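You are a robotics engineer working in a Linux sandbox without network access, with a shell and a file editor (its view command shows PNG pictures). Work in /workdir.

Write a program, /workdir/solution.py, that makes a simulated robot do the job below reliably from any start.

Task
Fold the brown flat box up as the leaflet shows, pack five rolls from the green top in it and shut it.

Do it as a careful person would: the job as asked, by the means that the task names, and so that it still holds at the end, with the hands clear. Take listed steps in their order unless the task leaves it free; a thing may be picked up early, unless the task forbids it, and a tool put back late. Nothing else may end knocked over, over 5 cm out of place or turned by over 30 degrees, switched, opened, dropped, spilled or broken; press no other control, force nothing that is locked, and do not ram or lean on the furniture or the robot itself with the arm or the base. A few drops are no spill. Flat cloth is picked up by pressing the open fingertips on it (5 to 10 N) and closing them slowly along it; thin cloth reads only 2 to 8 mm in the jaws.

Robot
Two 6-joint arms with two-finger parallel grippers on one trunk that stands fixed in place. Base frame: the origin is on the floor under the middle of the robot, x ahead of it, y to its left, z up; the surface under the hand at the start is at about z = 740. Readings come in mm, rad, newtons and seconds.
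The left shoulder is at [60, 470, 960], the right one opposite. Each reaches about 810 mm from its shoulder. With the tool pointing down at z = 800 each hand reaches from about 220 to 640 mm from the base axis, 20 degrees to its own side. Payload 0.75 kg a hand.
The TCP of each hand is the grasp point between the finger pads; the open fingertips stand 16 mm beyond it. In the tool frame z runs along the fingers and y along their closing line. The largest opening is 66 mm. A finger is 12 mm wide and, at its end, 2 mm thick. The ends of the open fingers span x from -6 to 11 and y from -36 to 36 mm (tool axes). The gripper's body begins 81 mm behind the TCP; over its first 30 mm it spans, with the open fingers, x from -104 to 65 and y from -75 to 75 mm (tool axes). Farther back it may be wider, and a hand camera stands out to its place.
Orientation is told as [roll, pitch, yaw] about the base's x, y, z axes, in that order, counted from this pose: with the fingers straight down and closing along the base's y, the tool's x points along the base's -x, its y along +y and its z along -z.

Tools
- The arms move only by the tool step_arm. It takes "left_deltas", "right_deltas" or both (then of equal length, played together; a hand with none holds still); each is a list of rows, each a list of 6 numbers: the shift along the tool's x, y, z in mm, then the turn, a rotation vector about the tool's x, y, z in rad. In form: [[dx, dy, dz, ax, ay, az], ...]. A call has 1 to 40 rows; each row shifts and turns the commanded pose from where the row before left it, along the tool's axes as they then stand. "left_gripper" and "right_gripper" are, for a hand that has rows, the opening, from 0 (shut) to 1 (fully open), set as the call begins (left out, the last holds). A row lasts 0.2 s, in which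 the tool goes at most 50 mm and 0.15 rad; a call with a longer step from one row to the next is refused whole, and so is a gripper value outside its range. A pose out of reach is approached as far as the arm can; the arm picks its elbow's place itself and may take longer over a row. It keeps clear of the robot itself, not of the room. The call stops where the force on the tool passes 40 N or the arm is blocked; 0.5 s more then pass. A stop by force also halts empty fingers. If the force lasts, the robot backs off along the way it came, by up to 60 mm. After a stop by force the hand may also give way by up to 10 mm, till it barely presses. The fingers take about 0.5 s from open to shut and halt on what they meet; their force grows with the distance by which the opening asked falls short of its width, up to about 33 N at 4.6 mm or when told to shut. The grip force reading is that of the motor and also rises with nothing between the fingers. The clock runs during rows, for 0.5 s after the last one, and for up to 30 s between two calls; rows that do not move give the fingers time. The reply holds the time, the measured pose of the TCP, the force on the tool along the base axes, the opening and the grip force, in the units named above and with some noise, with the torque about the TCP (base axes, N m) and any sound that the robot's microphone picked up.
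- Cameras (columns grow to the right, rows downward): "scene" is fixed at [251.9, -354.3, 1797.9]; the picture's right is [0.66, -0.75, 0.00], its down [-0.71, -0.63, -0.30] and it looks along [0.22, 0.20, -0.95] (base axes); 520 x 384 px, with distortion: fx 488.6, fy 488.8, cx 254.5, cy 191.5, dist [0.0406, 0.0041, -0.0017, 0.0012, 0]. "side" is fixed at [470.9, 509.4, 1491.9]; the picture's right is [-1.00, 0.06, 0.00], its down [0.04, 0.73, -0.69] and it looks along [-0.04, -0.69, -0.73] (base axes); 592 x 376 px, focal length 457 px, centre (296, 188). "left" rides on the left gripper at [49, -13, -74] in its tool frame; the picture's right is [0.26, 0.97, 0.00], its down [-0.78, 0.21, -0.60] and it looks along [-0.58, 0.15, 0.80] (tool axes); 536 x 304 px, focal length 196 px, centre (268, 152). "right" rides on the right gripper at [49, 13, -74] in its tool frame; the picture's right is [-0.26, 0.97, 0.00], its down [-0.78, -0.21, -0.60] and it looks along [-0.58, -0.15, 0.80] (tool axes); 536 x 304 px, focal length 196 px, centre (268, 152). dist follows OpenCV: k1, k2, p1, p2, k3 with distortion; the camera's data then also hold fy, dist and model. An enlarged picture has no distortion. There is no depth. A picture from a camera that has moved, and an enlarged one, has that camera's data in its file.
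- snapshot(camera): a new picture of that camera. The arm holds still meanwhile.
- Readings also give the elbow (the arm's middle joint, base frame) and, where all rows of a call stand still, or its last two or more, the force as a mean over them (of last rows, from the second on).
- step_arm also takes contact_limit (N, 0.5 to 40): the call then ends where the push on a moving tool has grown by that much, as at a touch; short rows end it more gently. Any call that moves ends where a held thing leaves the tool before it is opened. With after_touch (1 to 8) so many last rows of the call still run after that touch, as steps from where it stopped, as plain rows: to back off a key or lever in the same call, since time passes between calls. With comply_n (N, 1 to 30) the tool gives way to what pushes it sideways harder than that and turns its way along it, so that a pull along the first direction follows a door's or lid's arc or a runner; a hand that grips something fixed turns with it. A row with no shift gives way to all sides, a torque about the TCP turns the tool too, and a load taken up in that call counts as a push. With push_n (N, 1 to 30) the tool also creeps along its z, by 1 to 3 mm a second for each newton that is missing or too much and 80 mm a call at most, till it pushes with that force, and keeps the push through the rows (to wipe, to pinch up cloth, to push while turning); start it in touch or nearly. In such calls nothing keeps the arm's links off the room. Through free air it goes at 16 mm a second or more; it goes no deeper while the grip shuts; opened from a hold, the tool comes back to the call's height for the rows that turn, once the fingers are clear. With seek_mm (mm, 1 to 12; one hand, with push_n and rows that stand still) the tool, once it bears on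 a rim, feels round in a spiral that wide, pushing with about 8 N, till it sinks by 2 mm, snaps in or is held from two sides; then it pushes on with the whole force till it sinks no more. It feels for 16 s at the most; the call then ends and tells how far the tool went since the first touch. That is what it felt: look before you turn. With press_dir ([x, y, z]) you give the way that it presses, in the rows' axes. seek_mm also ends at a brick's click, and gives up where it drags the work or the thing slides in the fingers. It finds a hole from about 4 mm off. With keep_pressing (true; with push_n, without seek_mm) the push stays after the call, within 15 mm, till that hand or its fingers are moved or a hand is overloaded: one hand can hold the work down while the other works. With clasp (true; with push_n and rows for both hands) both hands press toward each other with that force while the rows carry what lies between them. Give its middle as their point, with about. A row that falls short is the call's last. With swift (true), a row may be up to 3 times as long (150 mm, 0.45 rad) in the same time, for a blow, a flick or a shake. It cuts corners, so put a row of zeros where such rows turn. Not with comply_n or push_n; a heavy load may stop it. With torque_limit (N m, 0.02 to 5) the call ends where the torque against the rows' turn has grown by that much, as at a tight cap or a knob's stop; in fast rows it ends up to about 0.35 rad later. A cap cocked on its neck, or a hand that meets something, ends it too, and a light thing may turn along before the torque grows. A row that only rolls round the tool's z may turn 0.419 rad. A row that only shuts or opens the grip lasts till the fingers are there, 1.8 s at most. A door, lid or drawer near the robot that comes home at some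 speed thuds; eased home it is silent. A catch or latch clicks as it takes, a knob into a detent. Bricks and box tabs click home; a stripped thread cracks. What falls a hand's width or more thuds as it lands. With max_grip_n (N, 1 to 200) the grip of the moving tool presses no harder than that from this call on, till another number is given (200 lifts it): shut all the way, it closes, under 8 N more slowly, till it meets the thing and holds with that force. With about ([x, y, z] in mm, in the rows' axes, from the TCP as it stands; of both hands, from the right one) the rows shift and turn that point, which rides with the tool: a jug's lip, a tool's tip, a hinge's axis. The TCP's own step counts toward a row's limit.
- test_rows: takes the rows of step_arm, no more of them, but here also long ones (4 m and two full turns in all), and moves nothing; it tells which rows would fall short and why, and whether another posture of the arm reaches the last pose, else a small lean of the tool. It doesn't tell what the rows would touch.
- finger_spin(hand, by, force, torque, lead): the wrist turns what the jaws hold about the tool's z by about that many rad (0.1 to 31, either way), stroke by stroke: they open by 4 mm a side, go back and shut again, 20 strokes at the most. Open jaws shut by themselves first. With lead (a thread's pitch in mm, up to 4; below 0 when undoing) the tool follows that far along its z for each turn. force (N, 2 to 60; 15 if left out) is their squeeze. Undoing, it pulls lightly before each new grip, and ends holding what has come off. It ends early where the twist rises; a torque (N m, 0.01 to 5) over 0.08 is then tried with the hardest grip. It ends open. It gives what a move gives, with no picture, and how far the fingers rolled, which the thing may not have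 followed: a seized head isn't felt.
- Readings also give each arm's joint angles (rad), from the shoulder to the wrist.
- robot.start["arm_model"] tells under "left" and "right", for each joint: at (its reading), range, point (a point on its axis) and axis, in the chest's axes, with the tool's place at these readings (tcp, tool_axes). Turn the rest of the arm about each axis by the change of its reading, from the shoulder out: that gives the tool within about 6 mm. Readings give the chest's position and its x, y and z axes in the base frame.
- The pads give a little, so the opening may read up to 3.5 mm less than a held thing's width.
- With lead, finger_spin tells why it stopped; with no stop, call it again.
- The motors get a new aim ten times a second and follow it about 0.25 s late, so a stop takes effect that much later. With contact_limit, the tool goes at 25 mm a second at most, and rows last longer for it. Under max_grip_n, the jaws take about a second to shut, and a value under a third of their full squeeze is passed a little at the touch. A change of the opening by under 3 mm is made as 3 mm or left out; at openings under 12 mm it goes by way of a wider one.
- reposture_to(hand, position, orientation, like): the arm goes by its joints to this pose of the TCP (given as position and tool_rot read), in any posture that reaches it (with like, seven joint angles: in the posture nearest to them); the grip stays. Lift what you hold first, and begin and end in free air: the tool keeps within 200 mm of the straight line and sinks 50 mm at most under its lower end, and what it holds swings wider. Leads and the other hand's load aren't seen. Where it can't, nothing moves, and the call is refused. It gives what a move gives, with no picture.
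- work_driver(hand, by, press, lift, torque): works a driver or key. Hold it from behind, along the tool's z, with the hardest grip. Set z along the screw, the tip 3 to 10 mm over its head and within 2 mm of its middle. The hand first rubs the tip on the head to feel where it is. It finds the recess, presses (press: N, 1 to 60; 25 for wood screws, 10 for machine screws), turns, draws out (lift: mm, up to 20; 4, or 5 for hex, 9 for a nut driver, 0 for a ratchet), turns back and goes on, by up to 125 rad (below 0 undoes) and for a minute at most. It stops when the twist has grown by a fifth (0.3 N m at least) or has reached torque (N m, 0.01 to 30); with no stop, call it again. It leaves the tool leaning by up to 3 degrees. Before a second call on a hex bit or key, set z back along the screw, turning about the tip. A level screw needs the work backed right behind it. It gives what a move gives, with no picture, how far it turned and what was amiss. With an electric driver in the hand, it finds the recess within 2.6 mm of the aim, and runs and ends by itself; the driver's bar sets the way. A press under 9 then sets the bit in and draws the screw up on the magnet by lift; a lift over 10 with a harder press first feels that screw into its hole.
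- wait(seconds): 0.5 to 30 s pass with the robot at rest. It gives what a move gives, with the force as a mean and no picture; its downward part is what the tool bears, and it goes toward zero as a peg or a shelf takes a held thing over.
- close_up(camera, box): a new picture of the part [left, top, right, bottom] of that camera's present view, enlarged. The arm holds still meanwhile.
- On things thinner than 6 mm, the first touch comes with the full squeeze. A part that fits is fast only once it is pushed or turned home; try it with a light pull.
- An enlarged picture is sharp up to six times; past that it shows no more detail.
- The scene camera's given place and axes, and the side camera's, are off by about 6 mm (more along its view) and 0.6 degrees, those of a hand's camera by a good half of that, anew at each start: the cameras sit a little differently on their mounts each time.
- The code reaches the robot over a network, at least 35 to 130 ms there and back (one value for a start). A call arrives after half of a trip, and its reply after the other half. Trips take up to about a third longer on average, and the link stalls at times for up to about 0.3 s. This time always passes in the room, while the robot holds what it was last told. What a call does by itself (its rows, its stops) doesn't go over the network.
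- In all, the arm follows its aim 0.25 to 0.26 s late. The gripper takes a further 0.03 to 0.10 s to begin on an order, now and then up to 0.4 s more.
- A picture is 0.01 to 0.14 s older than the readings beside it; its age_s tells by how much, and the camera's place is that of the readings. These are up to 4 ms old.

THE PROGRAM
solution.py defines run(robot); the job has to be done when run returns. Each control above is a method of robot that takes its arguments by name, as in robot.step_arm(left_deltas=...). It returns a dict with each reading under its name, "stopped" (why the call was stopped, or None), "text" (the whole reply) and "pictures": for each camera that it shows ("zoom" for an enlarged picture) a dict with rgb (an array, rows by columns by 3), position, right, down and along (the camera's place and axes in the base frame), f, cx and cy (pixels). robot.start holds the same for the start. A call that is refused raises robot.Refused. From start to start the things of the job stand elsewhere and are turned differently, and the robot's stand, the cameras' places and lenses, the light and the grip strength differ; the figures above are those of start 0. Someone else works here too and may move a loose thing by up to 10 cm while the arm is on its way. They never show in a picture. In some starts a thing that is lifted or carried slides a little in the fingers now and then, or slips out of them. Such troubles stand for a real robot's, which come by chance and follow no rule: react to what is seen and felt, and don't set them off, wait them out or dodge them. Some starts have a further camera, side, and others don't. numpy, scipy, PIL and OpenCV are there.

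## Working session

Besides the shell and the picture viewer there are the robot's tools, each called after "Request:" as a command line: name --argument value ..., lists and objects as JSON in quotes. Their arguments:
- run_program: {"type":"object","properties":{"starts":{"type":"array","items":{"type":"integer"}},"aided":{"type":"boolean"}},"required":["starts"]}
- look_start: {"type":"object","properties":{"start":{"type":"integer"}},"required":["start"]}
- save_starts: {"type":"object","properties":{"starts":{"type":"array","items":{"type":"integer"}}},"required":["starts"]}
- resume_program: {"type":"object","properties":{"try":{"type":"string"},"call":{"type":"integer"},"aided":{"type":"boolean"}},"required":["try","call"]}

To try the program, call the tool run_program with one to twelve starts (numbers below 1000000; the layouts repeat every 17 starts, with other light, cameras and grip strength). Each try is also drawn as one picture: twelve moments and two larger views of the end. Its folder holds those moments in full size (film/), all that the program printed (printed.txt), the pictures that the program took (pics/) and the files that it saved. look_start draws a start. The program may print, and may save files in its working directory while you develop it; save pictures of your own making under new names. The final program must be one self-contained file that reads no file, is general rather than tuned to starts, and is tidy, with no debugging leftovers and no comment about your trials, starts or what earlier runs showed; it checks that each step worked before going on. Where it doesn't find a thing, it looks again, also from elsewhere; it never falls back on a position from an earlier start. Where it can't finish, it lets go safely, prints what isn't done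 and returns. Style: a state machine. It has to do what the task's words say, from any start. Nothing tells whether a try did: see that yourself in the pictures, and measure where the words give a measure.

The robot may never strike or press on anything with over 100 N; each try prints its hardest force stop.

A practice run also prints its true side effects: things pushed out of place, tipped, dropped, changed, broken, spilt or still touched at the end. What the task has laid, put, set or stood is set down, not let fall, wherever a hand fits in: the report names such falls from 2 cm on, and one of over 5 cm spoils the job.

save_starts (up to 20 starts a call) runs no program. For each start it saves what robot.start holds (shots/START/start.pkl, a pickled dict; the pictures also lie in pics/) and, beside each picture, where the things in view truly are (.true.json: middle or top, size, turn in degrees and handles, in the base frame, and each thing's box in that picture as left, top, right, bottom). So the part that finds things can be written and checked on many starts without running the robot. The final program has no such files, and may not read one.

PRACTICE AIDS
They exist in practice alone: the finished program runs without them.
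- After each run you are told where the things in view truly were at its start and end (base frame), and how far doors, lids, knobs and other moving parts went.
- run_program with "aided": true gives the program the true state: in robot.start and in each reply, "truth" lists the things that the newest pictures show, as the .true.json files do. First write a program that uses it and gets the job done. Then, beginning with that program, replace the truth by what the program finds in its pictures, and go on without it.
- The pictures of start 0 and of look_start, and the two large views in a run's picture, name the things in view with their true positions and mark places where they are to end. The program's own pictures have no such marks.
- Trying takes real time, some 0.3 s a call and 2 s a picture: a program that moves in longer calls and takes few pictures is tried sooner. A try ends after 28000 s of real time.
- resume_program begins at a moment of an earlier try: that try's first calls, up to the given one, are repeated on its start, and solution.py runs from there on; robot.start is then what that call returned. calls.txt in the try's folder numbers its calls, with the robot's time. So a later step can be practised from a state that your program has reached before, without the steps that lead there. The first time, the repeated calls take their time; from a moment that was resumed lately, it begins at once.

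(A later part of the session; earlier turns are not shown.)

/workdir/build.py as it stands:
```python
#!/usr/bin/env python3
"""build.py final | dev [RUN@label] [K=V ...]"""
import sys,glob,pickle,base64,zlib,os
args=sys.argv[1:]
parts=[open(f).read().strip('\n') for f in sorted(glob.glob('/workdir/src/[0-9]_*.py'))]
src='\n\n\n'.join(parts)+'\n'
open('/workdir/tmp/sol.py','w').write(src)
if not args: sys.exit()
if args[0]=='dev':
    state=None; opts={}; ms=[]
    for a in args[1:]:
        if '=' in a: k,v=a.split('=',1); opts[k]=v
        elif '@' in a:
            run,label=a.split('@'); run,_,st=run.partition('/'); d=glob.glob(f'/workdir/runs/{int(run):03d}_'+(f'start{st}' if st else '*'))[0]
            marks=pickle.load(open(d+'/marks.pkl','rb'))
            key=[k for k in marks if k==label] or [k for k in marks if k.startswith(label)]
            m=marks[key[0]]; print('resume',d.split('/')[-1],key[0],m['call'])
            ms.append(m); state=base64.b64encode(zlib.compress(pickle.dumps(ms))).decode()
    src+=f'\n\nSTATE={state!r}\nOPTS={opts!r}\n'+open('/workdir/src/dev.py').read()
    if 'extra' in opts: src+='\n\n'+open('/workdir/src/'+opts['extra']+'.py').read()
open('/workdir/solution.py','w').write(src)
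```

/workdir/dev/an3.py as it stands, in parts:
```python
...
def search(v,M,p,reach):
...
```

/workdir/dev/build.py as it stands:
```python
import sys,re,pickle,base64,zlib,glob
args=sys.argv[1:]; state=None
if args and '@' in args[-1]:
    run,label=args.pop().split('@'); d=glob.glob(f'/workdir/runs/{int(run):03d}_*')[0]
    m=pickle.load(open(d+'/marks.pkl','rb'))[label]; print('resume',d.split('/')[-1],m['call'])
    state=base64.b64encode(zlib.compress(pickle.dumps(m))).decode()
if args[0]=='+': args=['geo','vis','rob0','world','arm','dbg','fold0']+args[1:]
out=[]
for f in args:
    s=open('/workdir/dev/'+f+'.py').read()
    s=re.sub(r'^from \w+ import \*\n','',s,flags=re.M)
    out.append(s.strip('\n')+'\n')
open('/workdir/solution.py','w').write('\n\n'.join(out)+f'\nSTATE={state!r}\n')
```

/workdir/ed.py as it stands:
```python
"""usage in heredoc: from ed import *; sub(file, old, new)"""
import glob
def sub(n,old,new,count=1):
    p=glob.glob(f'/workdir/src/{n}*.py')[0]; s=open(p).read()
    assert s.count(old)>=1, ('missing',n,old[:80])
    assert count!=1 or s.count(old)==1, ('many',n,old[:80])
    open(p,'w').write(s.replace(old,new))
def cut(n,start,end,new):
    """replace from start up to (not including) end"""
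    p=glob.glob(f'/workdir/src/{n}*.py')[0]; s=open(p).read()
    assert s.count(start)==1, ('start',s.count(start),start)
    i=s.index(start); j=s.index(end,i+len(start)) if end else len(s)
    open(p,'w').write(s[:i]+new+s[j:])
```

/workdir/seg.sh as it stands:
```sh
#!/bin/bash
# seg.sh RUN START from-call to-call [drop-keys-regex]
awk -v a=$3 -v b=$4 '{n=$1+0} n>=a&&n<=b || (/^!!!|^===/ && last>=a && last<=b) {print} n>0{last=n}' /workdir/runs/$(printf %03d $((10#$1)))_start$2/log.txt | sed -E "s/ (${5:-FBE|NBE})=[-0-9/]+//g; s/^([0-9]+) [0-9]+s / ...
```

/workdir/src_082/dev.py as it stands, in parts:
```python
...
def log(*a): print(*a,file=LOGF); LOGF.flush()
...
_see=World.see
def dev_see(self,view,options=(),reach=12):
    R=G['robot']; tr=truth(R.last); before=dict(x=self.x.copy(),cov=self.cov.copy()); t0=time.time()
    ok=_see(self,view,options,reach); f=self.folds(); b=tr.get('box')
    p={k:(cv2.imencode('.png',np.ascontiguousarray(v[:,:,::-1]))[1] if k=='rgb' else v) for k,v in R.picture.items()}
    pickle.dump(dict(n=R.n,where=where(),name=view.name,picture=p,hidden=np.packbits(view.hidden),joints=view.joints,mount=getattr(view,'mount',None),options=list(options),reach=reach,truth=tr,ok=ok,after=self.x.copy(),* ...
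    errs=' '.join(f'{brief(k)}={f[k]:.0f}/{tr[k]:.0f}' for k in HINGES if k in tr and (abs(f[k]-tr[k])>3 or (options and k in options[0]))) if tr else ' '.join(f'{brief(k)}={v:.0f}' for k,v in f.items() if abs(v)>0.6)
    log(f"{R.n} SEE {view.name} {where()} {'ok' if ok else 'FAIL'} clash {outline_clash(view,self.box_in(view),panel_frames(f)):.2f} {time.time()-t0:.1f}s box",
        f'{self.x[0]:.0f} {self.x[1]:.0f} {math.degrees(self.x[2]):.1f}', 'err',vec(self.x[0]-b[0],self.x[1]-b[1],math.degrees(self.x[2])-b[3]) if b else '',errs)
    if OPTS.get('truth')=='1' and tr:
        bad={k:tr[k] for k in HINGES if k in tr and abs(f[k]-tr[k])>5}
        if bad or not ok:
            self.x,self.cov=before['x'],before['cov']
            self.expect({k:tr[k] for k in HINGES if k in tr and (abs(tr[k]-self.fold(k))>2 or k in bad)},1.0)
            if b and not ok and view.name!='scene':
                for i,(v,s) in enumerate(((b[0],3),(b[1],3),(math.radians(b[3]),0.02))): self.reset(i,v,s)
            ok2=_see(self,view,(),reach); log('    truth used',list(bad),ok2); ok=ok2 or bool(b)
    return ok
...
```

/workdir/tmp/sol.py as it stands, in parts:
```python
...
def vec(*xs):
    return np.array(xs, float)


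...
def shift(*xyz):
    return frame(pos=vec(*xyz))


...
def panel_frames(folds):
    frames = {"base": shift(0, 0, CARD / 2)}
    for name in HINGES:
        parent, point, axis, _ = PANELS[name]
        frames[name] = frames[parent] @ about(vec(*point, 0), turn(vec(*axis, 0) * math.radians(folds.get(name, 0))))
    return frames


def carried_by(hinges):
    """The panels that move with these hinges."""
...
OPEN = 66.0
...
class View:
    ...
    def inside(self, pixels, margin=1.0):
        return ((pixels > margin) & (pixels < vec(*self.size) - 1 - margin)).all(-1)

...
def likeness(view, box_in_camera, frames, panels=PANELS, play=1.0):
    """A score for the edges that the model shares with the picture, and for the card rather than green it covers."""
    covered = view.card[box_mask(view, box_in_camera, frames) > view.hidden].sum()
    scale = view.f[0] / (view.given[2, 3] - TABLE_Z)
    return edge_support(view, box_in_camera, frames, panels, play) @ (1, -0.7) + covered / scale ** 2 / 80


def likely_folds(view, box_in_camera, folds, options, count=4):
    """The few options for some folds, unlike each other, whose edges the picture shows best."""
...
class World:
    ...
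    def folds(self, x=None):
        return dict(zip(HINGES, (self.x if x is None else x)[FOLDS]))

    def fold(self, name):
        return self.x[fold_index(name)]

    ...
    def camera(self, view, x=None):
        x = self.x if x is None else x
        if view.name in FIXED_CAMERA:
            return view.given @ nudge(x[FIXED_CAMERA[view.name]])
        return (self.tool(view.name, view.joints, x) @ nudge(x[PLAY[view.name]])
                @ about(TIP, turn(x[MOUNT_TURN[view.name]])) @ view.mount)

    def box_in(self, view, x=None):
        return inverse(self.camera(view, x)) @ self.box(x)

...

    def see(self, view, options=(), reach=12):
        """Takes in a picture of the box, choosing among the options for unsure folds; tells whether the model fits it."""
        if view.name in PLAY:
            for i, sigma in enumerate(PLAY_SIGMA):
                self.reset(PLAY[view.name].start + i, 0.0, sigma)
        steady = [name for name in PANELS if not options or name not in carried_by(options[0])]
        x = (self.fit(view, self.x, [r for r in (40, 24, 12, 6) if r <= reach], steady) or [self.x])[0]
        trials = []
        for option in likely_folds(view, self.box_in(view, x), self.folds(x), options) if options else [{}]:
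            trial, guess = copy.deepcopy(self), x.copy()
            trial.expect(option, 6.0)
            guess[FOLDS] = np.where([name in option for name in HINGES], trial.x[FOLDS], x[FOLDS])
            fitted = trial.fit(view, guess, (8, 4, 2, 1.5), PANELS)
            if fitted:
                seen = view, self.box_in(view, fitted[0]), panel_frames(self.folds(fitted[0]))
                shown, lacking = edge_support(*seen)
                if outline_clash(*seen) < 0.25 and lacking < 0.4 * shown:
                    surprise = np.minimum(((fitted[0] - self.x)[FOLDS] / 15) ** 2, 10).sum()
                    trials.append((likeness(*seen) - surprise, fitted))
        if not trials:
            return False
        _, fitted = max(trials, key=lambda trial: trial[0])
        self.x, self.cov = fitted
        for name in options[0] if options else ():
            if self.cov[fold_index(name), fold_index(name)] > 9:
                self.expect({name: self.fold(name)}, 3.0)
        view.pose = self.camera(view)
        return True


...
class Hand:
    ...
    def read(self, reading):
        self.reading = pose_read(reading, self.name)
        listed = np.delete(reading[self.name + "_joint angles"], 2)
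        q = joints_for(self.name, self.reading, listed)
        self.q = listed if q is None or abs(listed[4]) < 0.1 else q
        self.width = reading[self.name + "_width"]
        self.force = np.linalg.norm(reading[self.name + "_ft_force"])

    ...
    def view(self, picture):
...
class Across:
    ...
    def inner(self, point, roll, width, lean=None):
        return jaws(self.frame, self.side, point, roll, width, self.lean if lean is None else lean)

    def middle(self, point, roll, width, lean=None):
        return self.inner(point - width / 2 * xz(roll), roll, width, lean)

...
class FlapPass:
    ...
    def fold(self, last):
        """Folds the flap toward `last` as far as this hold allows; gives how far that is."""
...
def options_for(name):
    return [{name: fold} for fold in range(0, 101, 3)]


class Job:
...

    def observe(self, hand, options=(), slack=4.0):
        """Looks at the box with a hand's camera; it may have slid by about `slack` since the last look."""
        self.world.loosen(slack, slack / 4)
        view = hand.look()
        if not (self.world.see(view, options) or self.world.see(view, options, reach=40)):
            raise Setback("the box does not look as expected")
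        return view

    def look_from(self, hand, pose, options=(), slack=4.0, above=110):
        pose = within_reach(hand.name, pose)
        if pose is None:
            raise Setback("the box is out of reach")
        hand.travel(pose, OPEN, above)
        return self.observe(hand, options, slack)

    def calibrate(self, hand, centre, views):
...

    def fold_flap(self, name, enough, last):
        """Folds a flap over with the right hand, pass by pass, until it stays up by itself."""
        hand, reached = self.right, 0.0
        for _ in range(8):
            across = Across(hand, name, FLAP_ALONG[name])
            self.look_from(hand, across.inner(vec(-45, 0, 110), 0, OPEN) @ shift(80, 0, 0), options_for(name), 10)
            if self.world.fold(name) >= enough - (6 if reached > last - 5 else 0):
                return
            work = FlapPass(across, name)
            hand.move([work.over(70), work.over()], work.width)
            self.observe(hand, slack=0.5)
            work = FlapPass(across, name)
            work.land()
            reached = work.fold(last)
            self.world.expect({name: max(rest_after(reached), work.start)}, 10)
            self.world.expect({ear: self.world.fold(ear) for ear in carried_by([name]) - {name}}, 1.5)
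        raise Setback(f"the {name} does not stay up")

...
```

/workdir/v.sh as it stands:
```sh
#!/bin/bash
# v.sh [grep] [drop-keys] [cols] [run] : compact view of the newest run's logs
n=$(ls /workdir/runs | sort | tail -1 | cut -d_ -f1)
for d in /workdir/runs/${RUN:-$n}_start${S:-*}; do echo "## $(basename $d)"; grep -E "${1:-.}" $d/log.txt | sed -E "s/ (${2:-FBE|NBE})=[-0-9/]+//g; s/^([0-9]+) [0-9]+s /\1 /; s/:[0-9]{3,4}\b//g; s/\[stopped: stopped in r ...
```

```bash
cd /workdir; cat src/2_vision.py | sed -n 1,260p
```

```text
# -------------------------------------------------------------------------------------------------------- pictures

def ramp(values, low, high):
    return np.clip((values - low) / (high - low), 0, 1)


class View:
    """One picture with its camera. Its layer `card` is 1 on brown card, -1 on the green top and 0 elsewhere."""

    def __init__(self, name, picture):
        self.name = name
        right, down = unit(picture["right"]), np.asarray(picture["down"], float)
        down = unit(down - right * (down @ right))
        self.given = frame(np.column_stack([right, down, np.cross(right, down)]), picture["position"])
        self.pose, self.joints = self.given, None
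        self.f = vec(picture["f"], picture.get("fy", picture["f"]))
        self.centre = vec(picture["cx"], picture["cy"]) - 0.5
        self.dist = np.asarray(picture.get("dist", np.zeros(5)), float)
        self.size = picture["rgb"].shape[1::-1]
        smooth = cv2.GaussianBlur(picture["rgb"].astype(np.float32), (0, 0), 0.8) + 4.0
        self.light = np.ascontiguousarray(smooth[..., 1])
        self.white = np.log(np.minimum(smooth[..., 0], smooth[..., 2]))
        red, blue = np.log(smooth[..., 0] / self.light), np.log(smooth[..., 2] / self.light)
        self.tone = red - blue
        self.card = (ramp(red, 0.03, 0.09) * ramp(-blue, 0.11, 0.18) - ramp(-red, 0.08, 0.15)) * ramp(self.light, 14, 26)
        self.shade = np.log(self.light + 15)
        self.hidden = np.zeros(self.size[::-1], np.uint8)

    def hide(self, tool, width):
        """Leaves a gripper's fingers out of what is taken for the box."""
        for side in (1, -1):
            rails = np.stack([finger_section(side, width, back) for back in (-2, 100)], 1)
            corners = np.vstack([clipped(rail) for rail in apply(inverse(self.pose) @ tool, rails)])
            if len(corners) >= 3:
                fill_hull(self.hidden, self.pixels(corners))

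    def pixels(self, points):
        """Pixel places of points given in the camera's frame."""
        xy = points[..., :2] / np.maximum(points[..., 2:], 1.0)
        if self.dist.any():
            k1, k2, p1, p2, k3 = self.dist[:5]
            r2 = np.minimum((xy ** 2).sum(-1), 1.0)
            x, y = xy[..., 0], xy[..., 1]
            g = 1 + r2 * (k1 + r2 * (k2 + r2 * k3))
            xy = np.stack([x * g + 2 * p1 * x * y + p2 * (r2 + 2 * x * x),
                           y * g + p1 * (r2 + 2 * y * y) + 2 * p2 * x * y], -1)
        return xy * self.f + self.centre

    def project(self, points):
        return self.pixels(apply(inverse(self.pose), points))

    def inside(self, pixels, margin=1.0):
        return ((pixels > margin) & (pixels < vec(*self.size) - 1 - margin)).all(-1)

    def shows(self, pixels, margin=1.0):
        return self.inside(pixels, margin) & (self.sample(self.hidden, pixels) == 0)

    @staticmethod
    def sample(layer, pixels):
        p = np.clip(pixels, -9, 9999).astype(np.float32)
        rows = p.reshape(len(p), -1, 2)
        values = cv2.remap(layer, rows[..., 0], rows[..., 1], cv2.INTER_LINEAR, borderMode=cv2.BORDER_REPLICATE)
        return values.reshape(p.shape[:-1])

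    def from_above(self, layer, grid):
        """A layer's values at a grid of points, and which of them are in the picture."""
        at = self.project(grid)
        return self.sample(layer, at), self.inside(at) & (apply(inverse(self.pose), grid)[..., 2] > 0)


def finger_section(side, width, back):
    """The corners of a finger, with some room round it, so far behind its tip (tool frame)."""
    return np.array([(x, side * (width / 2 + y), TIP[2] - back)
                     for x in (-3 - 0.35 * back, 8 + 0.22 * back) for y in (-1 + 0.05 * back, 4 + 0.46 * back)])


def level_grid(low, high, cell, z):
    x, y = np.meshgrid(np.arange(low[0], high[0], cell), np.arange(low[1], high[1], cell), indexing="ij")
    return np.dstack([x, y, np.full(x.shape, z)])


def on_panel(name, points):
    """Which points of a panel's plane lie within its outline."""
    corners = np.array(PANELS[name][3], float)
    sides, to = np.roll(corners, -1, 0) - corners, points[:, None, :2] - corners
    return (sides[:, 0] * to[..., 1] > sides[:, 1] * to[..., 0]).all(1)


def make_edges(name, spacing=4.0):
    """Points along a panel's edges, the edge's direction there, and whether it is cut rather than creased."""
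    corners = np.array(PANELS[name][3], float)
    points, ways = [], []
    for a, b in zip(corners, np.roll(corners, -1, 0)):
        count = int(np.linalg.norm(b - a) / spacing)
        for i in range(count):
            point = a + (b - a) * (i + 0.5) / count
            on_tab = name == "inner" and point[1] > 190 and 38 < abs(point[0]) < 78
            if not on_tab:
                points.append([*point, 0.0])
                ways.append([*unit(b - a), 0.0])
    points, ways = np.array(points), np.array(ways)
    return points, ways, ~np.any([on_panel(other, points + 2 * np.cross(ways, EZ)) for other in PANELS], 0)


EDGES = {name: make_edges(name) for name in PANELS}


def clipped(polygon, nearest=8.0):
    """The part of a polygon that lies before the camera."""
    if polygon[:, 2].min() >= nearest:
        return polygon
    out = []
    for a, b in zip(polygon, np.roll(polygon, -1, 0)):
        if a[2] >= nearest:
            out.append(a)
        if (a[2] >= nearest) != (b[2] >= nearest):
            out.append(a + (b - a) * (nearest - a[2]) / (b[2] - a[2]))
    return np.array(out).reshape(-1, 3)


def fill_hull(mask, pixels):
    cv2.fillConvexPoly(mask, cv2.convexHull((np.clip(pixels, -8000, 8000) * 8).astype(np.int32)), 1, shift=3)


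def box_mask(view, box_in_camera, frames, panels=PANELS):
    mask = np.zeros(view.size[::-1], np.uint8)
    for name in panels:
        faces = np.split(apply(box_in_camera @ frames[name], CORNERS[name]), 2)
        corners = np.vstack([clipped(face) for face in faces])
        if len(corners) >= 3:
            fill_hull(mask, view.pixels(corners))
    return mask


def edges_in_view(view, name, panel_in_camera):
    """A panel's edge points in the picture: on the panel, their pixels, normals there, and pixels for a mm."""
    points, ways, _ = EDGES[name]
    placed = apply(panel_in_camera, points)
    at = view.pixels(placed)
    keep = (placed[:, 2] > 25) & view.shows(at, 3)
    along = (view.pixels(apply(panel_in_camera, points + ways)) - at)[keep]
    normals = along[:, ::-1] * (1, -1) / np.maximum(np.linalg.norm(along, axis=1), 1e-6)[:, None]
    return points[keep], at[keep], normals, view.f[0] / placed[keep, 2]


def card_edges(view, at, normals, halves):
    """How far along each normal, within so many pixels, brown card gives way to green or grey; nan where it doesn't."""
    index, rows = np.arange(49), np.arange(len(at))
    steps = np.outer(halves, np.linspace(-1, 1, 49))
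    lines = at[:, None] + normals[:, None] * steps[..., None]
    tone, card, light = (view.sample(layer, lines) for layer in (view.tone, view.card, view.light))
    seen = view.shows(lines, 0)
    ahead = index + 2 * np.clip(np.round(62 / halves), 1, 14).astype(int)[:, None]
    beyond = rows[:, None], np.minimum(ahead, 48)
    ground = ((card < -0.3) | ((np.abs(tone) < 0.15) & (light > 60))) & seen
    drop = tone - tone[beyond]
    good = (drop > 0.3) & (card > 0.5) & seen & ground[beyond] & (ahead <= 48)
    j = np.argmax(np.where(good, drop - 0.1 * np.abs(index + ahead - 48) / 24, -9), 1)
    part = np.clip((tone - tone[beyond][rows, j, None]) / np.maximum(drop[rows, j, None], 0.3), 0, 1)
    part = part * ((index >= j[:, None]) & (index <= ahead[rows, j, None]))
    return np.where(good[rows, j], steps[rows, j] + (part.sum(1) - 0.5) * halves / 24, np.nan)


class Outline:
    """The points where the card is seen to end against the green top, near the model's outline."""

    def __init__(self, view, box_in_camera, frames, reach, panels):
        self.view, self.groups = view, []
        mask = box_mask(view, box_in_camera, frames)
        for name in panels:
            placed = box_in_camera @ frames[name]
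            points, middle, normals, scales = edges_in_view(view, name, placed)
            for normal in (normals, -normals) if len(points) else ():
                rise = ((view.pixels(apply(placed, points + EZ)) - middle) * normal).sum(1)
                edge = points + np.outer(np.sign(rise), EZ) * CARD / 2
                at = view.pixels(apply(placed, edge))
                beyond = at[:, None] + normal[:, None] * (1.5 + np.outer(scales, [0.5, 2.0, 4.0]))[..., None]
                free = view.sample(mask, beyond).max(1) == 0
                if free.any():
                    offsets = card_edges(view, at, normal, np.maximum(reach * scales, 2.0) + 3.0)
                    found = free & np.isfinite(offsets)
                    if found.any():
                        self.groups.append((name, edge[found], (at + normal * offsets[:, None])[found],
                                            (normal / np.maximum(scales, 1.5)[:, None])[found]))
        self.count = sum(len(group[1]) for group in self.groups)

    def misfit(self, box_in_camera, frames):
        return np.concatenate([((self.view.pixels(apply(box_in_camera @ frames[name], points)) - at) * normals).sum(1)
                               for name, points, at, normals in self.groups])


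def outline_clash(view, box_in_camera, frames):
    """The share of the model's outline at which the picture shows green within it or card outside it."""
    mask = box_mask(view, box_in_camera, frames)
    agree = clash = 0
    for name in PANELS:
        _, at, normals, scales = edges_in_view(view, name, box_in_camera @ frames[name])
        if len(at):
            step = normals * (2 + 4 * scales)[:, None]
            probes = np.stack([at + step, at - step], 1)
            within = view.sample(mask, probes) > 0
            seen = view.sample(view.card, probes) * np.where(within, 1, -1)
            seen = seen[(within[:, 0] != within[:, 1]) & view.shows(probes).all(1)]
            agree += (seen > 0.5).all(1).sum()
            clash += (seen < -0.5).any(1).sum()
    return (clash + 2) / (agree + clash + 2)


def edge_support(view, box_in_camera, frames, panels=PANELS, play=1.0):
    """How much of these panels' edges the picture shows within `play` mm of the model's, and how much it lacks."""
    placed = {name: box_in_camera @ frames[name] for name in PANELS}
    points = np.vstack([apply(placed[name], EDGES[name][0]) for name in panels])
    ways = np.vstack([EDGES[name][1] @ placed[name][:3, :3].T for name in panels])
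    cut = np.concatenate([EDGES[name][2] for name in panels])
    at = view.pixels(points)
    visible = (points[:, 2] > 25) & view.shows(at, 3)
    for name in PANELS:
        into = inverse(placed[name])
        eye, local = into[:3, 3], apply(into, points)
        behind = local[:, 2] * np.sign(eye[2]) < -1.0
        through = eye + (local - eye) * (eye[2] / np.where(behind, eye[2] - local[:, 2], 1))[:, None]
        visible &= ~(behind & on_panel(name, through))
    if not visible.any():
        return np.zeros(2)
    along = (view.pixels(points + ways) - at)[visible]
    length = np.maximum(np.linalg.norm(along, axis=1), 1e-6)
    normals = along[:, ::-1] * (1, -1) / length[:, None]
    halves = (HALF + play) * view.f[0] / points[visible, 2] + 0.5
    lines = at[visible, None] + normals[:, None] * np.outer(halves, np.linspace(-1, 1, 9))[..., None]
    (shade, tone, card), (shade2, tone2, card2) = (
        [view.sample(layer, lines + k * normals[:, None]) for layer in (view.shade, view.tone, view.card)]
        for k in (-1.2, 1.2))
    step = np.maximum(ramp(np.abs(shade - shade2), 0.06, 0.16), ramp(np.abs(tone - tone2), 0.12, 0.3))
    found = (step * (np.maximum(card, card2) > 0.4) * (np.minimum(shade, shade2) > 3.75)).max(1)
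    known = cut[visible] & (np.abs(card) > 0.4).all(1) & (np.abs(card2) > 0.4).all(1)
    _, cell = np.unique(at[visible] // 8 @ (1, 1000), return_inverse=True)
    crowding = np.maximum(np.bincount(cell, np.minimum(length, 2.5))[cell] / 2.5, 1)
    return np.array([found, known * (1 - found)]) @ (np.minimum(length, 1) / crowding)


def likeness(view, box_in_camera, frames, panels=PANELS, play=1.0):
    """A score for the edges that the model shares with the picture, and for the card rather than green it covers."""
    covered = view.card[box_mask(view, box_in_camera, frames) > view.hidden].sum()
    scale = view.f[0] / (view.given[2, 3] - TABLE_Z)
    return edge_support(view, box_in_camera, frames, panels, play) @ (1, -0.7) + covered / scale ** 2 / 80


def likely_folds(view, box_in_camera, folds, options, count=4):
    """The few options for some folds, unlike each other, whose edges the picture shows best."""
    moving = carried_by(options[0])
    scores = [likeness(view, box_in_camera, panel_frames({**folds, **option}), moving, 2.0) for option in options]
    chosen = []
    for index in np.argsort(scores)[::-1]:
        option = options[index]
        if len(chosen) < count and all(max(abs(option[name] - other[name]) for name in option) > 8 for other in chosen):
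            chosen.append(option)
    return chosen


def find_box(view, folds, near, yaws):
```

```bash
cd /workdir; cat lk.py | head -40; cat tmp/t4.py; python3 lk.py 082/5:651 082/9:695 082/9:229 082/7:521; ./seg.sh 082 5 600 651 "FBE|NBE|NS|FS|FFE|NFE|front|rim|inner" 130 | grep -E "SEE|fold " | tail -22
```

```text
"""offline access to recorded looks"""
import sys,glob,pickle,os
sys.path.insert(0,'/workdir/tmp')
from sol import *
np.set_printoptions(linewidth=200,suppress=True,precision=1)
def looks(pattern):
    for f in sorted(glob.glob(f'/workdir/runs/{pattern}/looks.pkl')):
        with open(f,'rb') as h:
            while True:
                try: d=pickle.load(h)
                except EOFError: break
                d['run']=f.split('/')[-2]; yield d
def view_of(d):
    p=dict(d['picture']); p['rgb']=np.ascontiguousarray(cv2.imdecode(p['rgb'],1)[:,:,::-1])
    v=View(d['name'],p); v.joints,v.mount,v.rgb=d['joints'],d['mount'],p['rgb']
    w=World(); w.x,w.cov=d['x'].copy(),d['cov'].copy(); v.pose=w.camera(v)
    if 'hidden' in d: v.hidden=np.unpackbits(d['hidden'])[:v.hidden.size].reshape(v.hidden.shape)
    elif d['name']!='scene': v.hide(v.pose@inverse(v.mount),{'pin':50,'bring':40}.get(d['where'].split(':')[0],66))
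    return v,w
def draw(v,w,gain=1.3,scale=1.5,colour=(0,0,255)):
    im=cv2.resize(np.clip(v.rgb[:,:,::-1]*gain,0,255).astype(np.uint8),None,fx=scale,fy=scale,interpolation=cv2.INTER_CUBIC)
    if w is not None:
        im[cv2.resize(v.hidden,im.shape[1::-1])>0,0]=150
        fr=panel_frames(w.folds()); B=w.box_in(v)
        for n in PANELS:
            for p in edges_in_view(v,n,B@fr[n])[1]: cv2.circle(im,tuple(int(c) for c in (p+0.5)*scale),1,colour,-1)
    return im
def sheet(ims,cols=2,name='/workdir/tmp/m.png'):
    h,w=ims[0].shape[:2]; ims=[cv2.resize(i,(w,h)) for i in ims]
    while len(ims)%cols: ims.append(np.zeros_like(ims[0]))
    cv2.imwrite(name,np.vstack([np.hstack(ims[i:i+cols]) for i in range(0,len(ims),cols)]))
if __name__=='__main__':
    ims=[]
    for a in sys.argv[1:]:
        run,ns=a.split(':')
        for d in looks(run.replace('/','_start')):
            if str(d['n']) in ns.split(','):
                v,w=view_of(d); w.x=d['after']; im=draw(v,None if os.environ.get('RAW') else w,float(os.environ.get('GAIN',1.3)),1.3); cv2.putText(im,f"{d['run']} {d['n']}",(5,15),0,0.5,(0,255,255)); ims.append(im)
    sheet(ims,2 if len(ims)>1 else 1)
import sys,time; sys.path.insert(0,'/workdir')
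from lk import *
pat=sys.argv[1]; mode=sys.argv[2] if len(sys.argv)>2 else 'bad'
n=bad=0; t0=time.time(); rms=[]; rat=[]
for d in looks(pat):
    if d['reach']!=12 or (len(sys.argv)>3 and sys.argv[3] not in d['where']): continue
    v,w=view_of(d); ok=w.see(v,d['options']) or w.see(v,d['options'],40); tr=d['truth']; f=w.folds()
    errs={k:(round(f[k]),round(tr[k])) for k in HINGES if k in tr and abs(f[k]-tr[k])>4 and (not d['options'] or k in d['options'][0])}
    n+=1; bad+=bool(errs) or not ok
    s=v,w.box_in(v),panel_frames(f)
    if ok:
        o=Outline(*s,2,PANELS); m=o.misfit(*s[1:]); e=edge_support(*s); rms.append((np.median(abs(m)),o.count)); rat.append((round(e[1]/e[0],2),d['run'],d['n'],d['where']))
    if mode=='all' or errs or not ok: print(d['run'],d['n'],d['where'],ok,f'sup {edge_support(*s).round()} clash {outline_clash(*s):.2f}',(w.x-d['after'])[:2],errs)
print(n,'looks',bad,'bad',round(time.time()-t0),'s; median misfit, count',np.mean(rms,0)*(100,1))
print(*sorted(rat)[-5:],np.median([r[0] for r in rat])*100,sep="\n")
616 SEE right fold_flap ok clash 0.01 0.3s box 392 -115 1.9 err [-1.4 -1.6 -0.1] tuck=0/1
618 SEE right fold_flap ok clash 0.03 0.1s box 391 -115 1.9 err [-2.1 -1.5 -0.1]
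623 fold R1 tip -1,-305,0 miss -1,3,1 w57 g6 F4,3,21 | FW=95 NW=94 tuck=1 box 393 -113 2 
624 fold R13 tip -2,-303,9 miss -2,-3,1 w55 g9 F-9,-9,21 | FW=95 NW=94 tuck=23 box 393 -113 2 
625 fold R9 tip -3,-295,14 miss -3,-1,-1 w47 g0 F-6,-12,24 | FW=95 NW=94 tuck=6 box 394 -111 2 
626 fold R6 tip -4,-287,18 miss -4,1,-2 w46 g0 F-4,-15,29 | FW=95 NW=94 tuck=6 box 395 -107 2 
627 fold R1 tip -4,-285,18 miss -4,3,-2 w45 g0 F-6,-4,11 | FW=95 NW=94 tuck=6 box 389 -107 3 
628 fold R3 tip -1,-292,16 miss -1,2,1 w55 g0 F6,4,1 | FW=95 NW=94 tuck=6 box 389 -106 3 
629 fold R3 tip -0,-297,10 miss -0,1,2 w58 g0 F7,4,-1 | FW=95 NW=94 tuck=6 box 389 -106 3 
630 fold R5 tip 0,-298,68 miss 0,-1,1 w58 g0 F0,1,-8 | FW=95 NW=94 tuck=6 box 389 -106 3 
632 SEE right fold_flap ok clash 0.01 0.3s box 388 -108 3.0 err [-0.6 -1.7 -0. ] tuck=6/6
634 SEE right fold_flap ok clash 0.03 0.1s box 387 -108 3.0 err [-1.6 -1.8  0. ]
640 fold R1 tip -1,-304,0 miss -1,3,1 w57 g6 F5,4,20 | FW=95 NW=94 tuck=6 box 389 -106 3 
641 fold R13 tip -1,-302,9 miss -1,-3,0 w55 g8 F-9,-9,22 | FW=95 NW=94 tuck=29 box 389 -106 3 
642 fold R6 tip -2,-293,15 miss -2,-0,-0 w52 g8 F-5,-11,24 | FW=95 NW=94 tuck=46 box 399 -100 1 
643 fold R6 tip -2,-286,19 miss -2,1,-0 w49 g7 F-4,-15,33 | FW=95 NW=94 tuck=65 box 401 -98 1 
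644 fold R1 tip -2,-286,19 miss -2,0,-1 w44 g0 F-0,-0,2 | FW=95 NW=94 tuck=31 box 399 -88 1 [held thing]
646 fold R1 tip -3,-285,18 miss -3,1,-1 w43 g0 F-6,-7,11 | FW=95 NW=94 tuck=30 box 399 -88 1 
647 fold R3 tip 0,-290,16 miss 0,2,1 w54 g0 F6,4,2 | FW=95 NW=94 tuck=30 box 400 -85 1 
648 fold R3 tip 1,-294,9 miss 1,2,1 w58 g0 F8,2,-2 | FW=95 NW=94 tuck=30 box 400 -85 1 
649 fold R5 tip 2,-295,69 miss 2,1,2 w58 g0 F-0,-0,-7 | FW=95 NW=94 tuck=30 box 400 -85 1 
651 SEE right fold_flap ok clash 0.22 0.2s box 399 -101 1.2 err [ -1.4 -15.7   0.2] tuck=64/30
```

View /workdir/tmp/m.png

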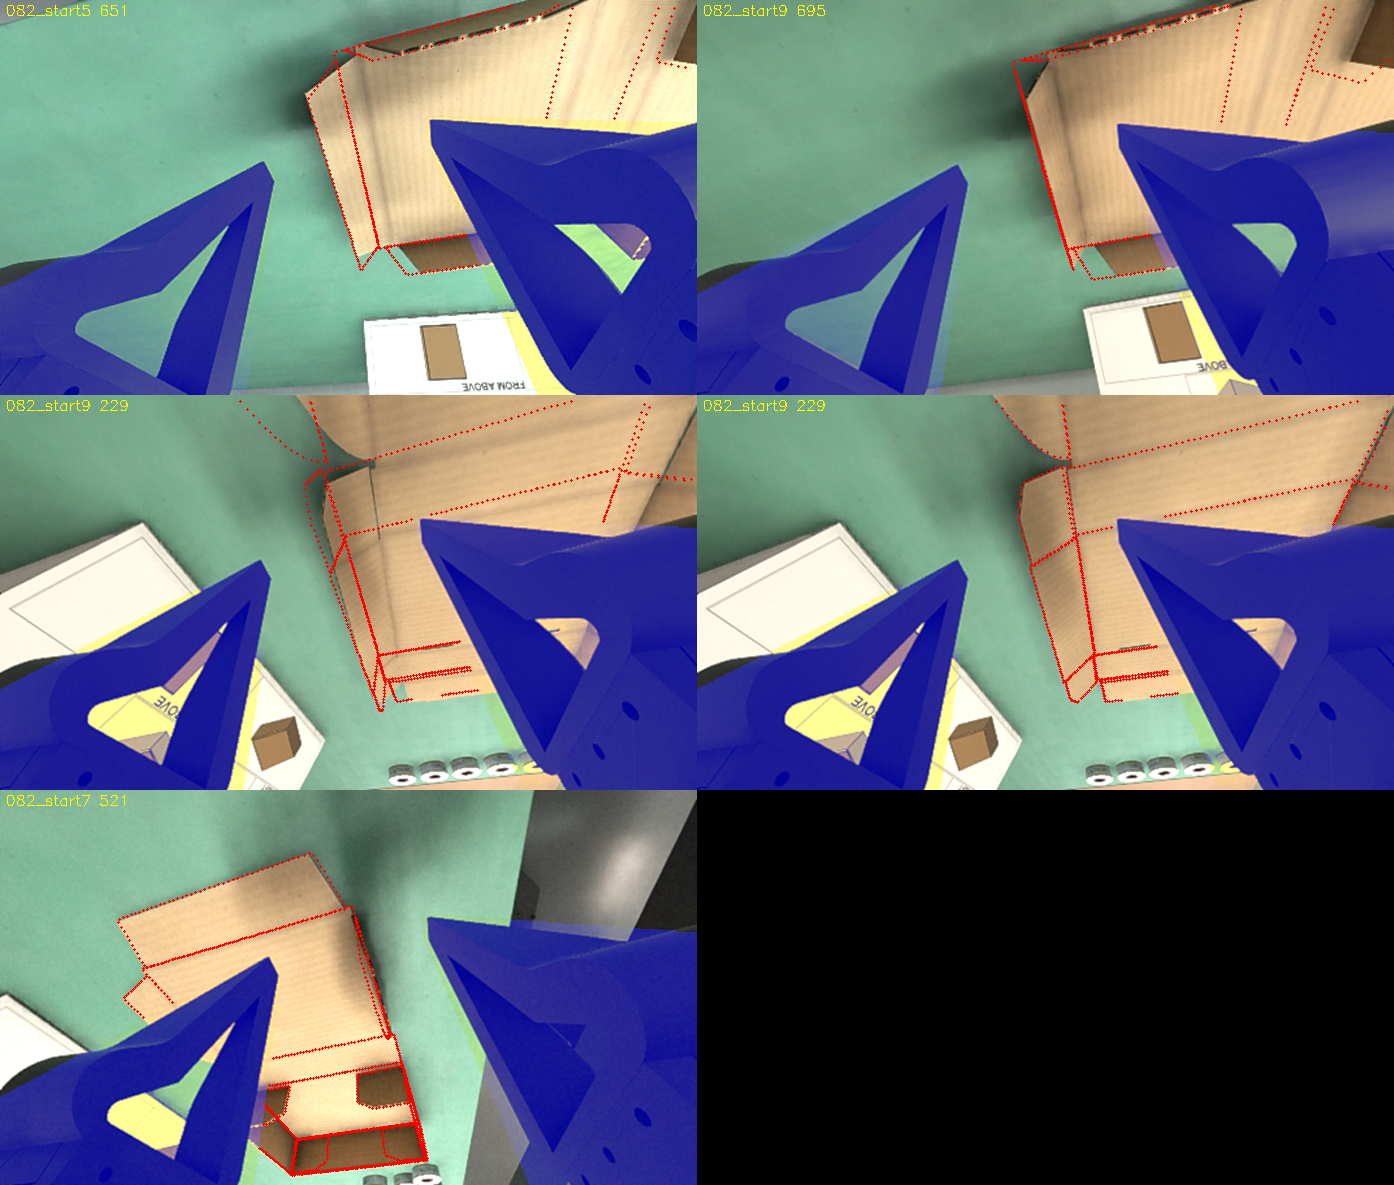

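```bash
cd /workdir; python3 - <<'E'
from ed import *
sub(2,'''def likely_folds(view, box_in_camera, folds, options, count=4):
    """The few options for some folds, unlike each other, whose edges the picture shows best."""
    moving = carried_by(options[0])
    scores = [likeness(view, box_in_camera, panel_frames({**folds, **option}), moving, 2.0) for option in options]
''','''def likely_folds(sights, folds, options, count=4):
    """The few options for some folds, unlike each other, whose edges the pictures show best."""
    moving = carried_by(options[0])
    scores = [sum(likeness(*sight, panel_frames({**folds, **option}), moving, 2.0) for sight in sights)
              for option in options]
''')
sub(3,'''    def see(self, view, options=(), reach=12):
        """Takes in a picture of the box, choosing among the options for unsure folds; tells whether the model fits it."""
''','''    def see(self, view, options=(), reach=12, earlier=()):
        """Takes in a picture of the box and tells whether the model fits it.

        It chooses among the options for unsure folds, with the help of earlier pictures of the box as it stands.
        """
        sights = [(other, other.box) for other in earlier]
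''')
sub(3,'''        for option in likely_folds(view, self.box_in(view, x), self.folds(x), options) if options else [{}]:
''','''        for option in likely_folds([(view, self.box_in(view, x))] + sights, self.folds(x), options) if options else [{}]:
''')
sub(3,'''                    trials.append((likeness(*seen) - surprise, fitted))
''','''                    support = sum(likeness(*sight, seen[2]) for sight in [seen[:2]] + sights)
                    trials.append((support - surprise, fitted))
''')
sub(3,"        view.pose = self.camera(view)\n","        view.pose, view.box = self.camera(view), self.box_in(view)\n")
sub(2,"self.pose, self.joints = self.given, None","self.pose, self.joints, self.box = self.given, None, None")
sub(6,'''    def observe(self, hand, options=(), slack=4.0):''','''    def observe(self, hand, options=(), slack=4.0, earlier=()):''')
sub(6,"if not (self.world.see(view, options) or self.world.see(view, options, reach=40)):","if not any(self.world.see(view, options, reach, earlier) for reach in (12, 40)):")
sub(6,"def look_from(self, hand, pose, options=(), slack=4.0, above=110):","def look_from(self, hand, pose, options=(), slack=4.0, above=110, earlier=()):")
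sub(6,"        return self.observe(hand, options, slack)\n","        return self.observe(hand, options, slack, earlier)\n")
sub(6,'''            self.look_from(hand, across.inner(vec(-45, 0, 110), 0, OPEN) @ shift(80, 0, 0), options_for(name), 10)
            if self.world.fold(name) >= enough''','''            if self.measure_flap(across, name) >= enough''')
sub(6,'''    def fold_flap(self, name, enough, last):''','''    def measure_flap(self, across, name):
        """Gives a flap's fold, seen from high up outside its crease and from inside."""
        views = []
        for out, height, back, slack in ((50, 190, 50, 12), (-55, 110, 60, 0.5)):
            pose = across.middle(vec(out, 0, height), 0, OPEN) @ shift(back, 0, 0)
            views.append(self.look_from(across.hand, pose, options_for(name), slack, earlier=views))
        return self.world.fold(name)

    def fold_flap(self, name, enough, last):''')
s=open('src/dev.py').read()
s=s.replace("def dev_see(self,view,options=(),reach=12):","def dev_see(self,view,options=(),reach=12,earlier=()):").replace("ok=_see(self,view,options,reach); f=","ok=_see(self,view,options,reach,earlier); f=").replace("reach=reach,truth","reach=reach,earlier=len(earlier),truth")
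open('src/dev.py','w').write(s)
E
./build.py dev 082/16@lip 082/13@lip 082/11@lip setbacks=0 stop=back_ears
```

```text
resume 082_start16 lip.265 265
resume 082_start13 lip.253 253
resume 082_start11 lip.263 263
```

Request:
resume_program --try "082_start16" --call 265 --aided true

```text
start 16: the program ran to its end; ended at 649 s after 166 calls; force stops 0; side effects: none; picture: runs/087_start16/film.png
truly, at the start (base frame, mm): brown flat box middle [516.0, -298.0, 741.0], turned 171.0 degrees; roll middle [463.0, 67.0, 750.0], turned 26.0 degrees; brown flat box inside top [516.0, -299.0, 743.0], turned 171.0 degrees; roll middle [454.0, -17.0, 750.0], turned 19.0 degrees; roll middle [366.0, -48.0, 750.0], turned -107.0 degrees; roll middle [370.0, 103.0, 750.0], turned -11.0 degrees; roll middle [561.0, 12.0, 750.0], turned 140.0 degrees; brown flat box right side middle [385.0, -277.0, 741.0], turned to 0.0 degrees (shut 90.0, open 0.0); brown flat box right front ear middle [402.0, -171.0, 741.0], turned to -0.0 degrees (shut 90.0, open 0.0); brown flat box right back ear middle [368.0, -383.0, 741.0], turned to 0.0 degrees (shut 90.0, open 0.0); brown flat box front wall middle [533.0, -191.0, 741.0], turned to -0.0 degrees (shut 90.0, open 0.0); brown flat box wall top middle [538.0, -161.0, 741.0], turned to -0.0 degrees (shut 90.0, open 0.0); brown flat box inner wall middle [543.0, -132.0, 741.0], turned to -0.0 degrees (shut 90.0, open 0.0); brown flat box back wall middle [499.0, -405.0, 741.0], turned to -0.0 degrees (shut 90.0, open 0.0); brown flat box right lid wing middle [362.0, -490.0, 741.0], turned to 0.0 degrees (shut 90.0, open 0.0); brown flat box left side middle [648.0, -319.0, 741.0], turned to 0.0 degrees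 (shut 90.0, open 0.0)
truly, at the end (base frame, mm): brown flat box middle [371.0, -319.0, 742.0], turned 169.0 degrees; roll middle [330.0, 211.0, 750.0], turned -5.0 degrees; brown flat box inside top [371.0, -321.0, 743.0], turned 169.0 degrees; roll middle [394.0, 211.0, 750.0], turned 33.0 degrees; roll middle [457.0, 209.0, 750.0], turned 139.0 degrees; roll middle [526.0, 206.0, 750.0], turned 40.0 degrees; roll middle [593.0, 207.0, 750.0], turned -75.0 degrees; brown flat box inner wall middle [404.0, -155.0, 742.0], turned to -0.5 degrees (shut 90.0, open 0.0); brown flat box wall top middle [398.0, -183.0, 742.0], turned to 0.9 degrees (shut 90.0, open 0.0); brown flat box front wall middle [392.0, -213.0, 742.0], turned to -0.0 degrees (shut 90.0, open 0.0); brown flat box right front ear middle [280.0, -191.0, 767.0], turned to 0.4 degrees (shut 90.0, open 0.0); brown flat box left front ear middle [505.0, -235.0, 767.0], turned to -0.3 degrees (shut 90.0, open 0.0); brown flat box right side middle [259.0, -297.0, 767.0], turned to 72.1 degrees (shut 90.0, open 0.0); brown flat box left side middle [484.0, -341.0, 767.0], turned to 72.3 degrees (shut 90.0, open 0.0); brown flat box back wall middle [350.0, -425.0, 741.0], turned to 0.0 degrees (shut 90.0, open 0.0); brown flat box right back ear middle [238.0, -402.0, 767.0], turned to 0.4 degrees (shut 90.0, open 0.0)
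truly, parts that move: brown flat box right side turns from 90 (shut) to 0 (open) degrees: 0 at the start, 0 to 72.2 on the way, 72.1 at the end; brown flat box right front ear turns from 90 (shut) to 0 (open) degrees: -0 at the start, -0 to 0.5 on the way, 0.4 at the end; brown flat box right back ear turns from 90 (shut) to 0 (open) degrees: 0 at the start, 0 to 0.5 on the way, 0.4 at the end; brown flat box front wall turns from 90 (shut) to 0 (open) degrees: -0 at the start, -0.1 to 0.1 on the way, -0 at the end; brown flat box wall top turns from 90 (shut) to 0 (open) degrees: -0 at the start, -0.1 to 10.7 on the way, 0.9 at the end; brown flat box inner wall turns from 90 (shut) to 0 (open) degrees: -0 at the start, -0.5 to 10.2 on the way, -0.5 at the end; brown flat box back wall turns from 90 (shut) to 0 (open) degrees: -0 at the start, -0 to -0 on the way, 0 at the end; brown flat box right lid wing turns from 90 (shut) to 0 (open) degrees: 0 at the start, 0 to 0 on the way, 0 at the end
```

```bash
cd /workdir; ./v.sh "hook_edge.* R8|land.* R[1-9] .* tip .*,[0-3] |fold:|SEE|SETB|Error" "NS|FS|FFE|NFE|FBE|NBE" | head -50
```

```text
## 087_start16
267 SEE right <genexpr> ok box 397 -259 1.1 err [3.  1.6 1.1] rim=2/-0
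269 SEE right <genexpr> ok box 397 -260 1.0 err [2.8 0.7 1. ] rim=1/-0
271 SEE right <genexpr> ok box 397 -260 1.0 err [3.4 1.3 1. ] 
276 hook_edge R8 tip -1,158,3 miss -1,4,0 w66 g1 F10,14,-0 | box 394 -262 0 
279 fold R1 tip -1,157,2 miss -1,2,2 w65 g8 F3,1,28 | rim=1 box 394 -263 0 
280 fold R11 tip -1,154,11 miss -1,2,2 w64 g9 F5,10,16 | inner=10 rim=11 box 395 -264 1 
281 fold R9 tip -3,147,18 miss -3,0,1 w59 g0 F8,14,18 | box 397 -266 2 
282 fold R6 tip -4,138,22 miss -4,-2,-1 w53 g0 F5,12,26 | rim=1 box 398 -268 2 
283 fold R1 tip -1,139,23 miss -1,-1,-0 w55 g0 F-1,1,10 | rim=1 box 396 -267 1 
284 fold R3 tip -0,145,20 miss -0,-1,3 w64 g0 F-5,-1,0 | rim=1 box 393 -270 0 
285 fold R3 tip 1,148,11 miss 1,-2,2 w64 g0 F-11,-11,11 | rim=1 box 394 -270 0 
286 fold R5 tip -0,148,76 miss -0,-3,-4 w64 g0 F-2,-2,-7 | rim=1 box 394 -270 0 
288 SEE right <genexpr> ok box 398 -268 0.5 err [3.6 2.1 0.5] rim=3/1
290 SEE right <genexpr> ok box 397 -269 0.4 err [3.2 1.  0.4] rim=4/1
292 SEE right <genexpr> ok box 398 -269 0.4 err [3.5 1.5 0.4] 
295 hook_edge R8 tip -1,157,3 miss -1,3,1 w64 g1 F10,14,-1 | box 393 -273 0 
298 fold R1 tip -1,157,2 miss -1,2,2 w64 g8 F5,4,20 | rim=1 box 393 -273 0 
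299 fold R11 tip -2,152,11 miss -2,0,1 w59 g0 F5,9,15 | box 395 -275 1 
300 fold R9 tip -3,145,17 miss -3,-1,-0 w54 g0 F9,12,16 | box 396 -276 1 
301 fold R6 tip -4,139,22 miss -4,-1,-1 w52 g0 F3,11,29 | rim=1 box 396 -277 1 
302 fold R1 tip -1,141,23 miss -1,0,-0 w54 g0 F-9,-5,13 | rim=1 box 394 -275 0 
303 fold R4 tip -1,148,19 miss -1,1,3 w62 g0 F-4,-2,3 | rim=1 box 393 -277 -1 
304 fold R3 tip 1,151,10 miss 1,-0,2 w63 g0 F-10,-9,8 | rim=1 box 394 -278 -1 
305 fold R5 tip -0,151,77 miss -0,-0,-2 w63 g0 F-3,-3,-6 | rim=1 box 394 -278 -1 
307 SEE right <genexpr> ok box 398 -275 -0.0 err [3.6 3.1 1. ] rim=6/1
309 SEE right <genexpr> ok box 398 -276 -0.0 err [3.6 2.2 1. ] rim=6/1 inner=-4/-0
311 SEE right <genexpr> ok box 398 -276 -0.1 err [3.7 2.3 0.9] rim=6/1 inner=-4/-0
316 hook_edge R8 tip -1,156,3 miss -1,3,0 w66 g0 F10,15,-4 | box 394 -280 -1 
319 fold R1 tip -0,156,2 miss -0,1,3 w65 g8 F5,5,26 | rim=1 box 394 -280 -1 
320 fold R11 tip -1,153,11 miss -1,3,2 w64 g8 F9,14,14 | inner=10 rim=10 box 395 -282 0 
321 fold R9 tip -3,142,17 miss -3,-3,-0 w56 g0 F4,11,13 | box 396 -286 0 
322 fold R6 tip -3,136,22 miss -3,-2,-1 w54 g0 F2,8,31 | rim=1 box 396 -286 0 
323 fold R1 tip -1,138,24 miss -1,0,1 w57 g0 F3,1,10 | rim=1 box 393 -285 -1 
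324 fold R4 tip 0,145,20 miss 0,1,3 w64 g0 F-3,-3,-2 | rim=1 box 392 -286 -2 
325 fold R3 tip 3,147,10 miss 3,-1,2 w65 g0 F-9,-9,9 | rim=1 box 392 -286 -2 
326 fold R5 tip 0,148,80 miss 0,-0,1 w65 g0 F-3,-2,-8 | rim=1 box 392 -286 -2 
328 SEE right <genexpr> ok box 396 -284 -1.2 err [4.4 2.4 0.8] rim=6/1 inner=-5/-0
330 SEE right <genexpr> ok box 396 -284 -1.2 err [4.4 1.5 0.8] rim=7/1 inner=-5/-0
332 SEE right <genexpr> ok box 396 -284 -1.3 err [4.5 1.6 0.7] rim=7/1 inner=-6/-0
337 hook_edge R8 tip 1,157,3 miss 1,4,1 w65 g0 F10,13,-4 | rim=1 box 392 -289 -2 
340 fold R1 tip 2,157,2 miss 2,3,2 w64 g6 F4,2,20 | rim=1 box 392 -289 -2 
341 fold R11 tip 0,153,11 miss 0,2,1 w59 g0 F9,13,13 | box 393 -290 -2 
342 fold R9 tip -1,145,17 miss -1,-1,-0 w54 g0 F7,13,13 | box 393 -292 -1 
343 fold R6 tip -2,139,23 miss -2,-0,-0 w53 g0 F5,12,28 | rim=1 box 394 -293 -1 
344 fold R1 tip 1,142,24 miss 1,1,1 w56 g0 F-2,-3,10 | rim=1 box 391 -291 -3 
345 fold R4 tip 1,149,19 miss 1,1,3 w63 g0 F-4,-2,0 | rim=1 box 389 -293 -4 
346 fold R4 tip 3,152,9 miss 3,0,2 w64 g0 F-12,-11,11 | rim=1 box 389 -293 -4 
347 fold R5 tip 1,152,79 miss 1,0,0 w64 g0 F-3,-2,-6 | rim=1 box 389 -293 -4 
349 SEE right <genexpr> ok box 394 -290 -2.8 err [4.7 2.8 1.2] rim=8/1 inner=-7/-0
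```

```bash
cd /workdir; python3 - <<'E'
import glob,re
rows=[]
for d in sorted(glob.glob('runs/07[0-9]_*')+glob.glob('runs/082*')):
    st=None; cur=None
    for l in open(d+'/log.txt'):
        if 'MARK' in l: st=l.split()[2].split('.')[0]
        if st!='lip': continue
        g=lambda k:int((re.search(rf'\| .*\b{k}=(-?\d+)',l) or [0,0])[1])
        if ' land:' in l: cur=None; first=True
        if ' fold:' in l:
            if first: cur=dict(w=int(re.search(r' w(\d+)',l)[1]),r0=g('rim'),i0=g('inner'),best=(0,0),d=d[5:8]+'/'+d[14:]); rows.append(cur); first=False
            if g('rim')+g('inner')>sum(cur['best']): cur['best']=(g('rim'),g('inner'))
for flat in (True,False):
    print('flat' if flat else 'raised')
    for w in range(55,67):
        print(w,' '.join(f"{'' if flat else str(r['r0'])+','+str(r['i0'])+'>'}{r['best'][0]}/{r['best'][1]}" for r in rows if r['w']==w and (r['r0']+r['i0']<5)==flat))
E
```

```text
flat
55 
56 
57 
58 32/16
59 29/19 24/25 20/15 27/22 28/22 31/19
60 35/15 30/17 36/15 35/15 20/30 34/15
61 36/15 10/10 11/9 36/15 34/15 33/16
62 21/14 34/15 34/18
63 
64 
65 
66 
raised
55 
56 
57 
58 7,6>24/41
59 
60 7,-1>35/17 5,9>16/48
61 13,-1>48/14 14,-1>49/14 12,-1>42/14 9,17>25/48 12,-1>49/14 10,4>38/26
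62 11,1>45/17 9,3>33/29 12,3>40/18 12,-1>49/14 8,5>28/38 14,-1>45/15 9,5>32/33 11,-1>37/23 11,1>43/17 12,-1>44/14
63 13,2>40/16 10,1>40/18
64 
65 
66 
```

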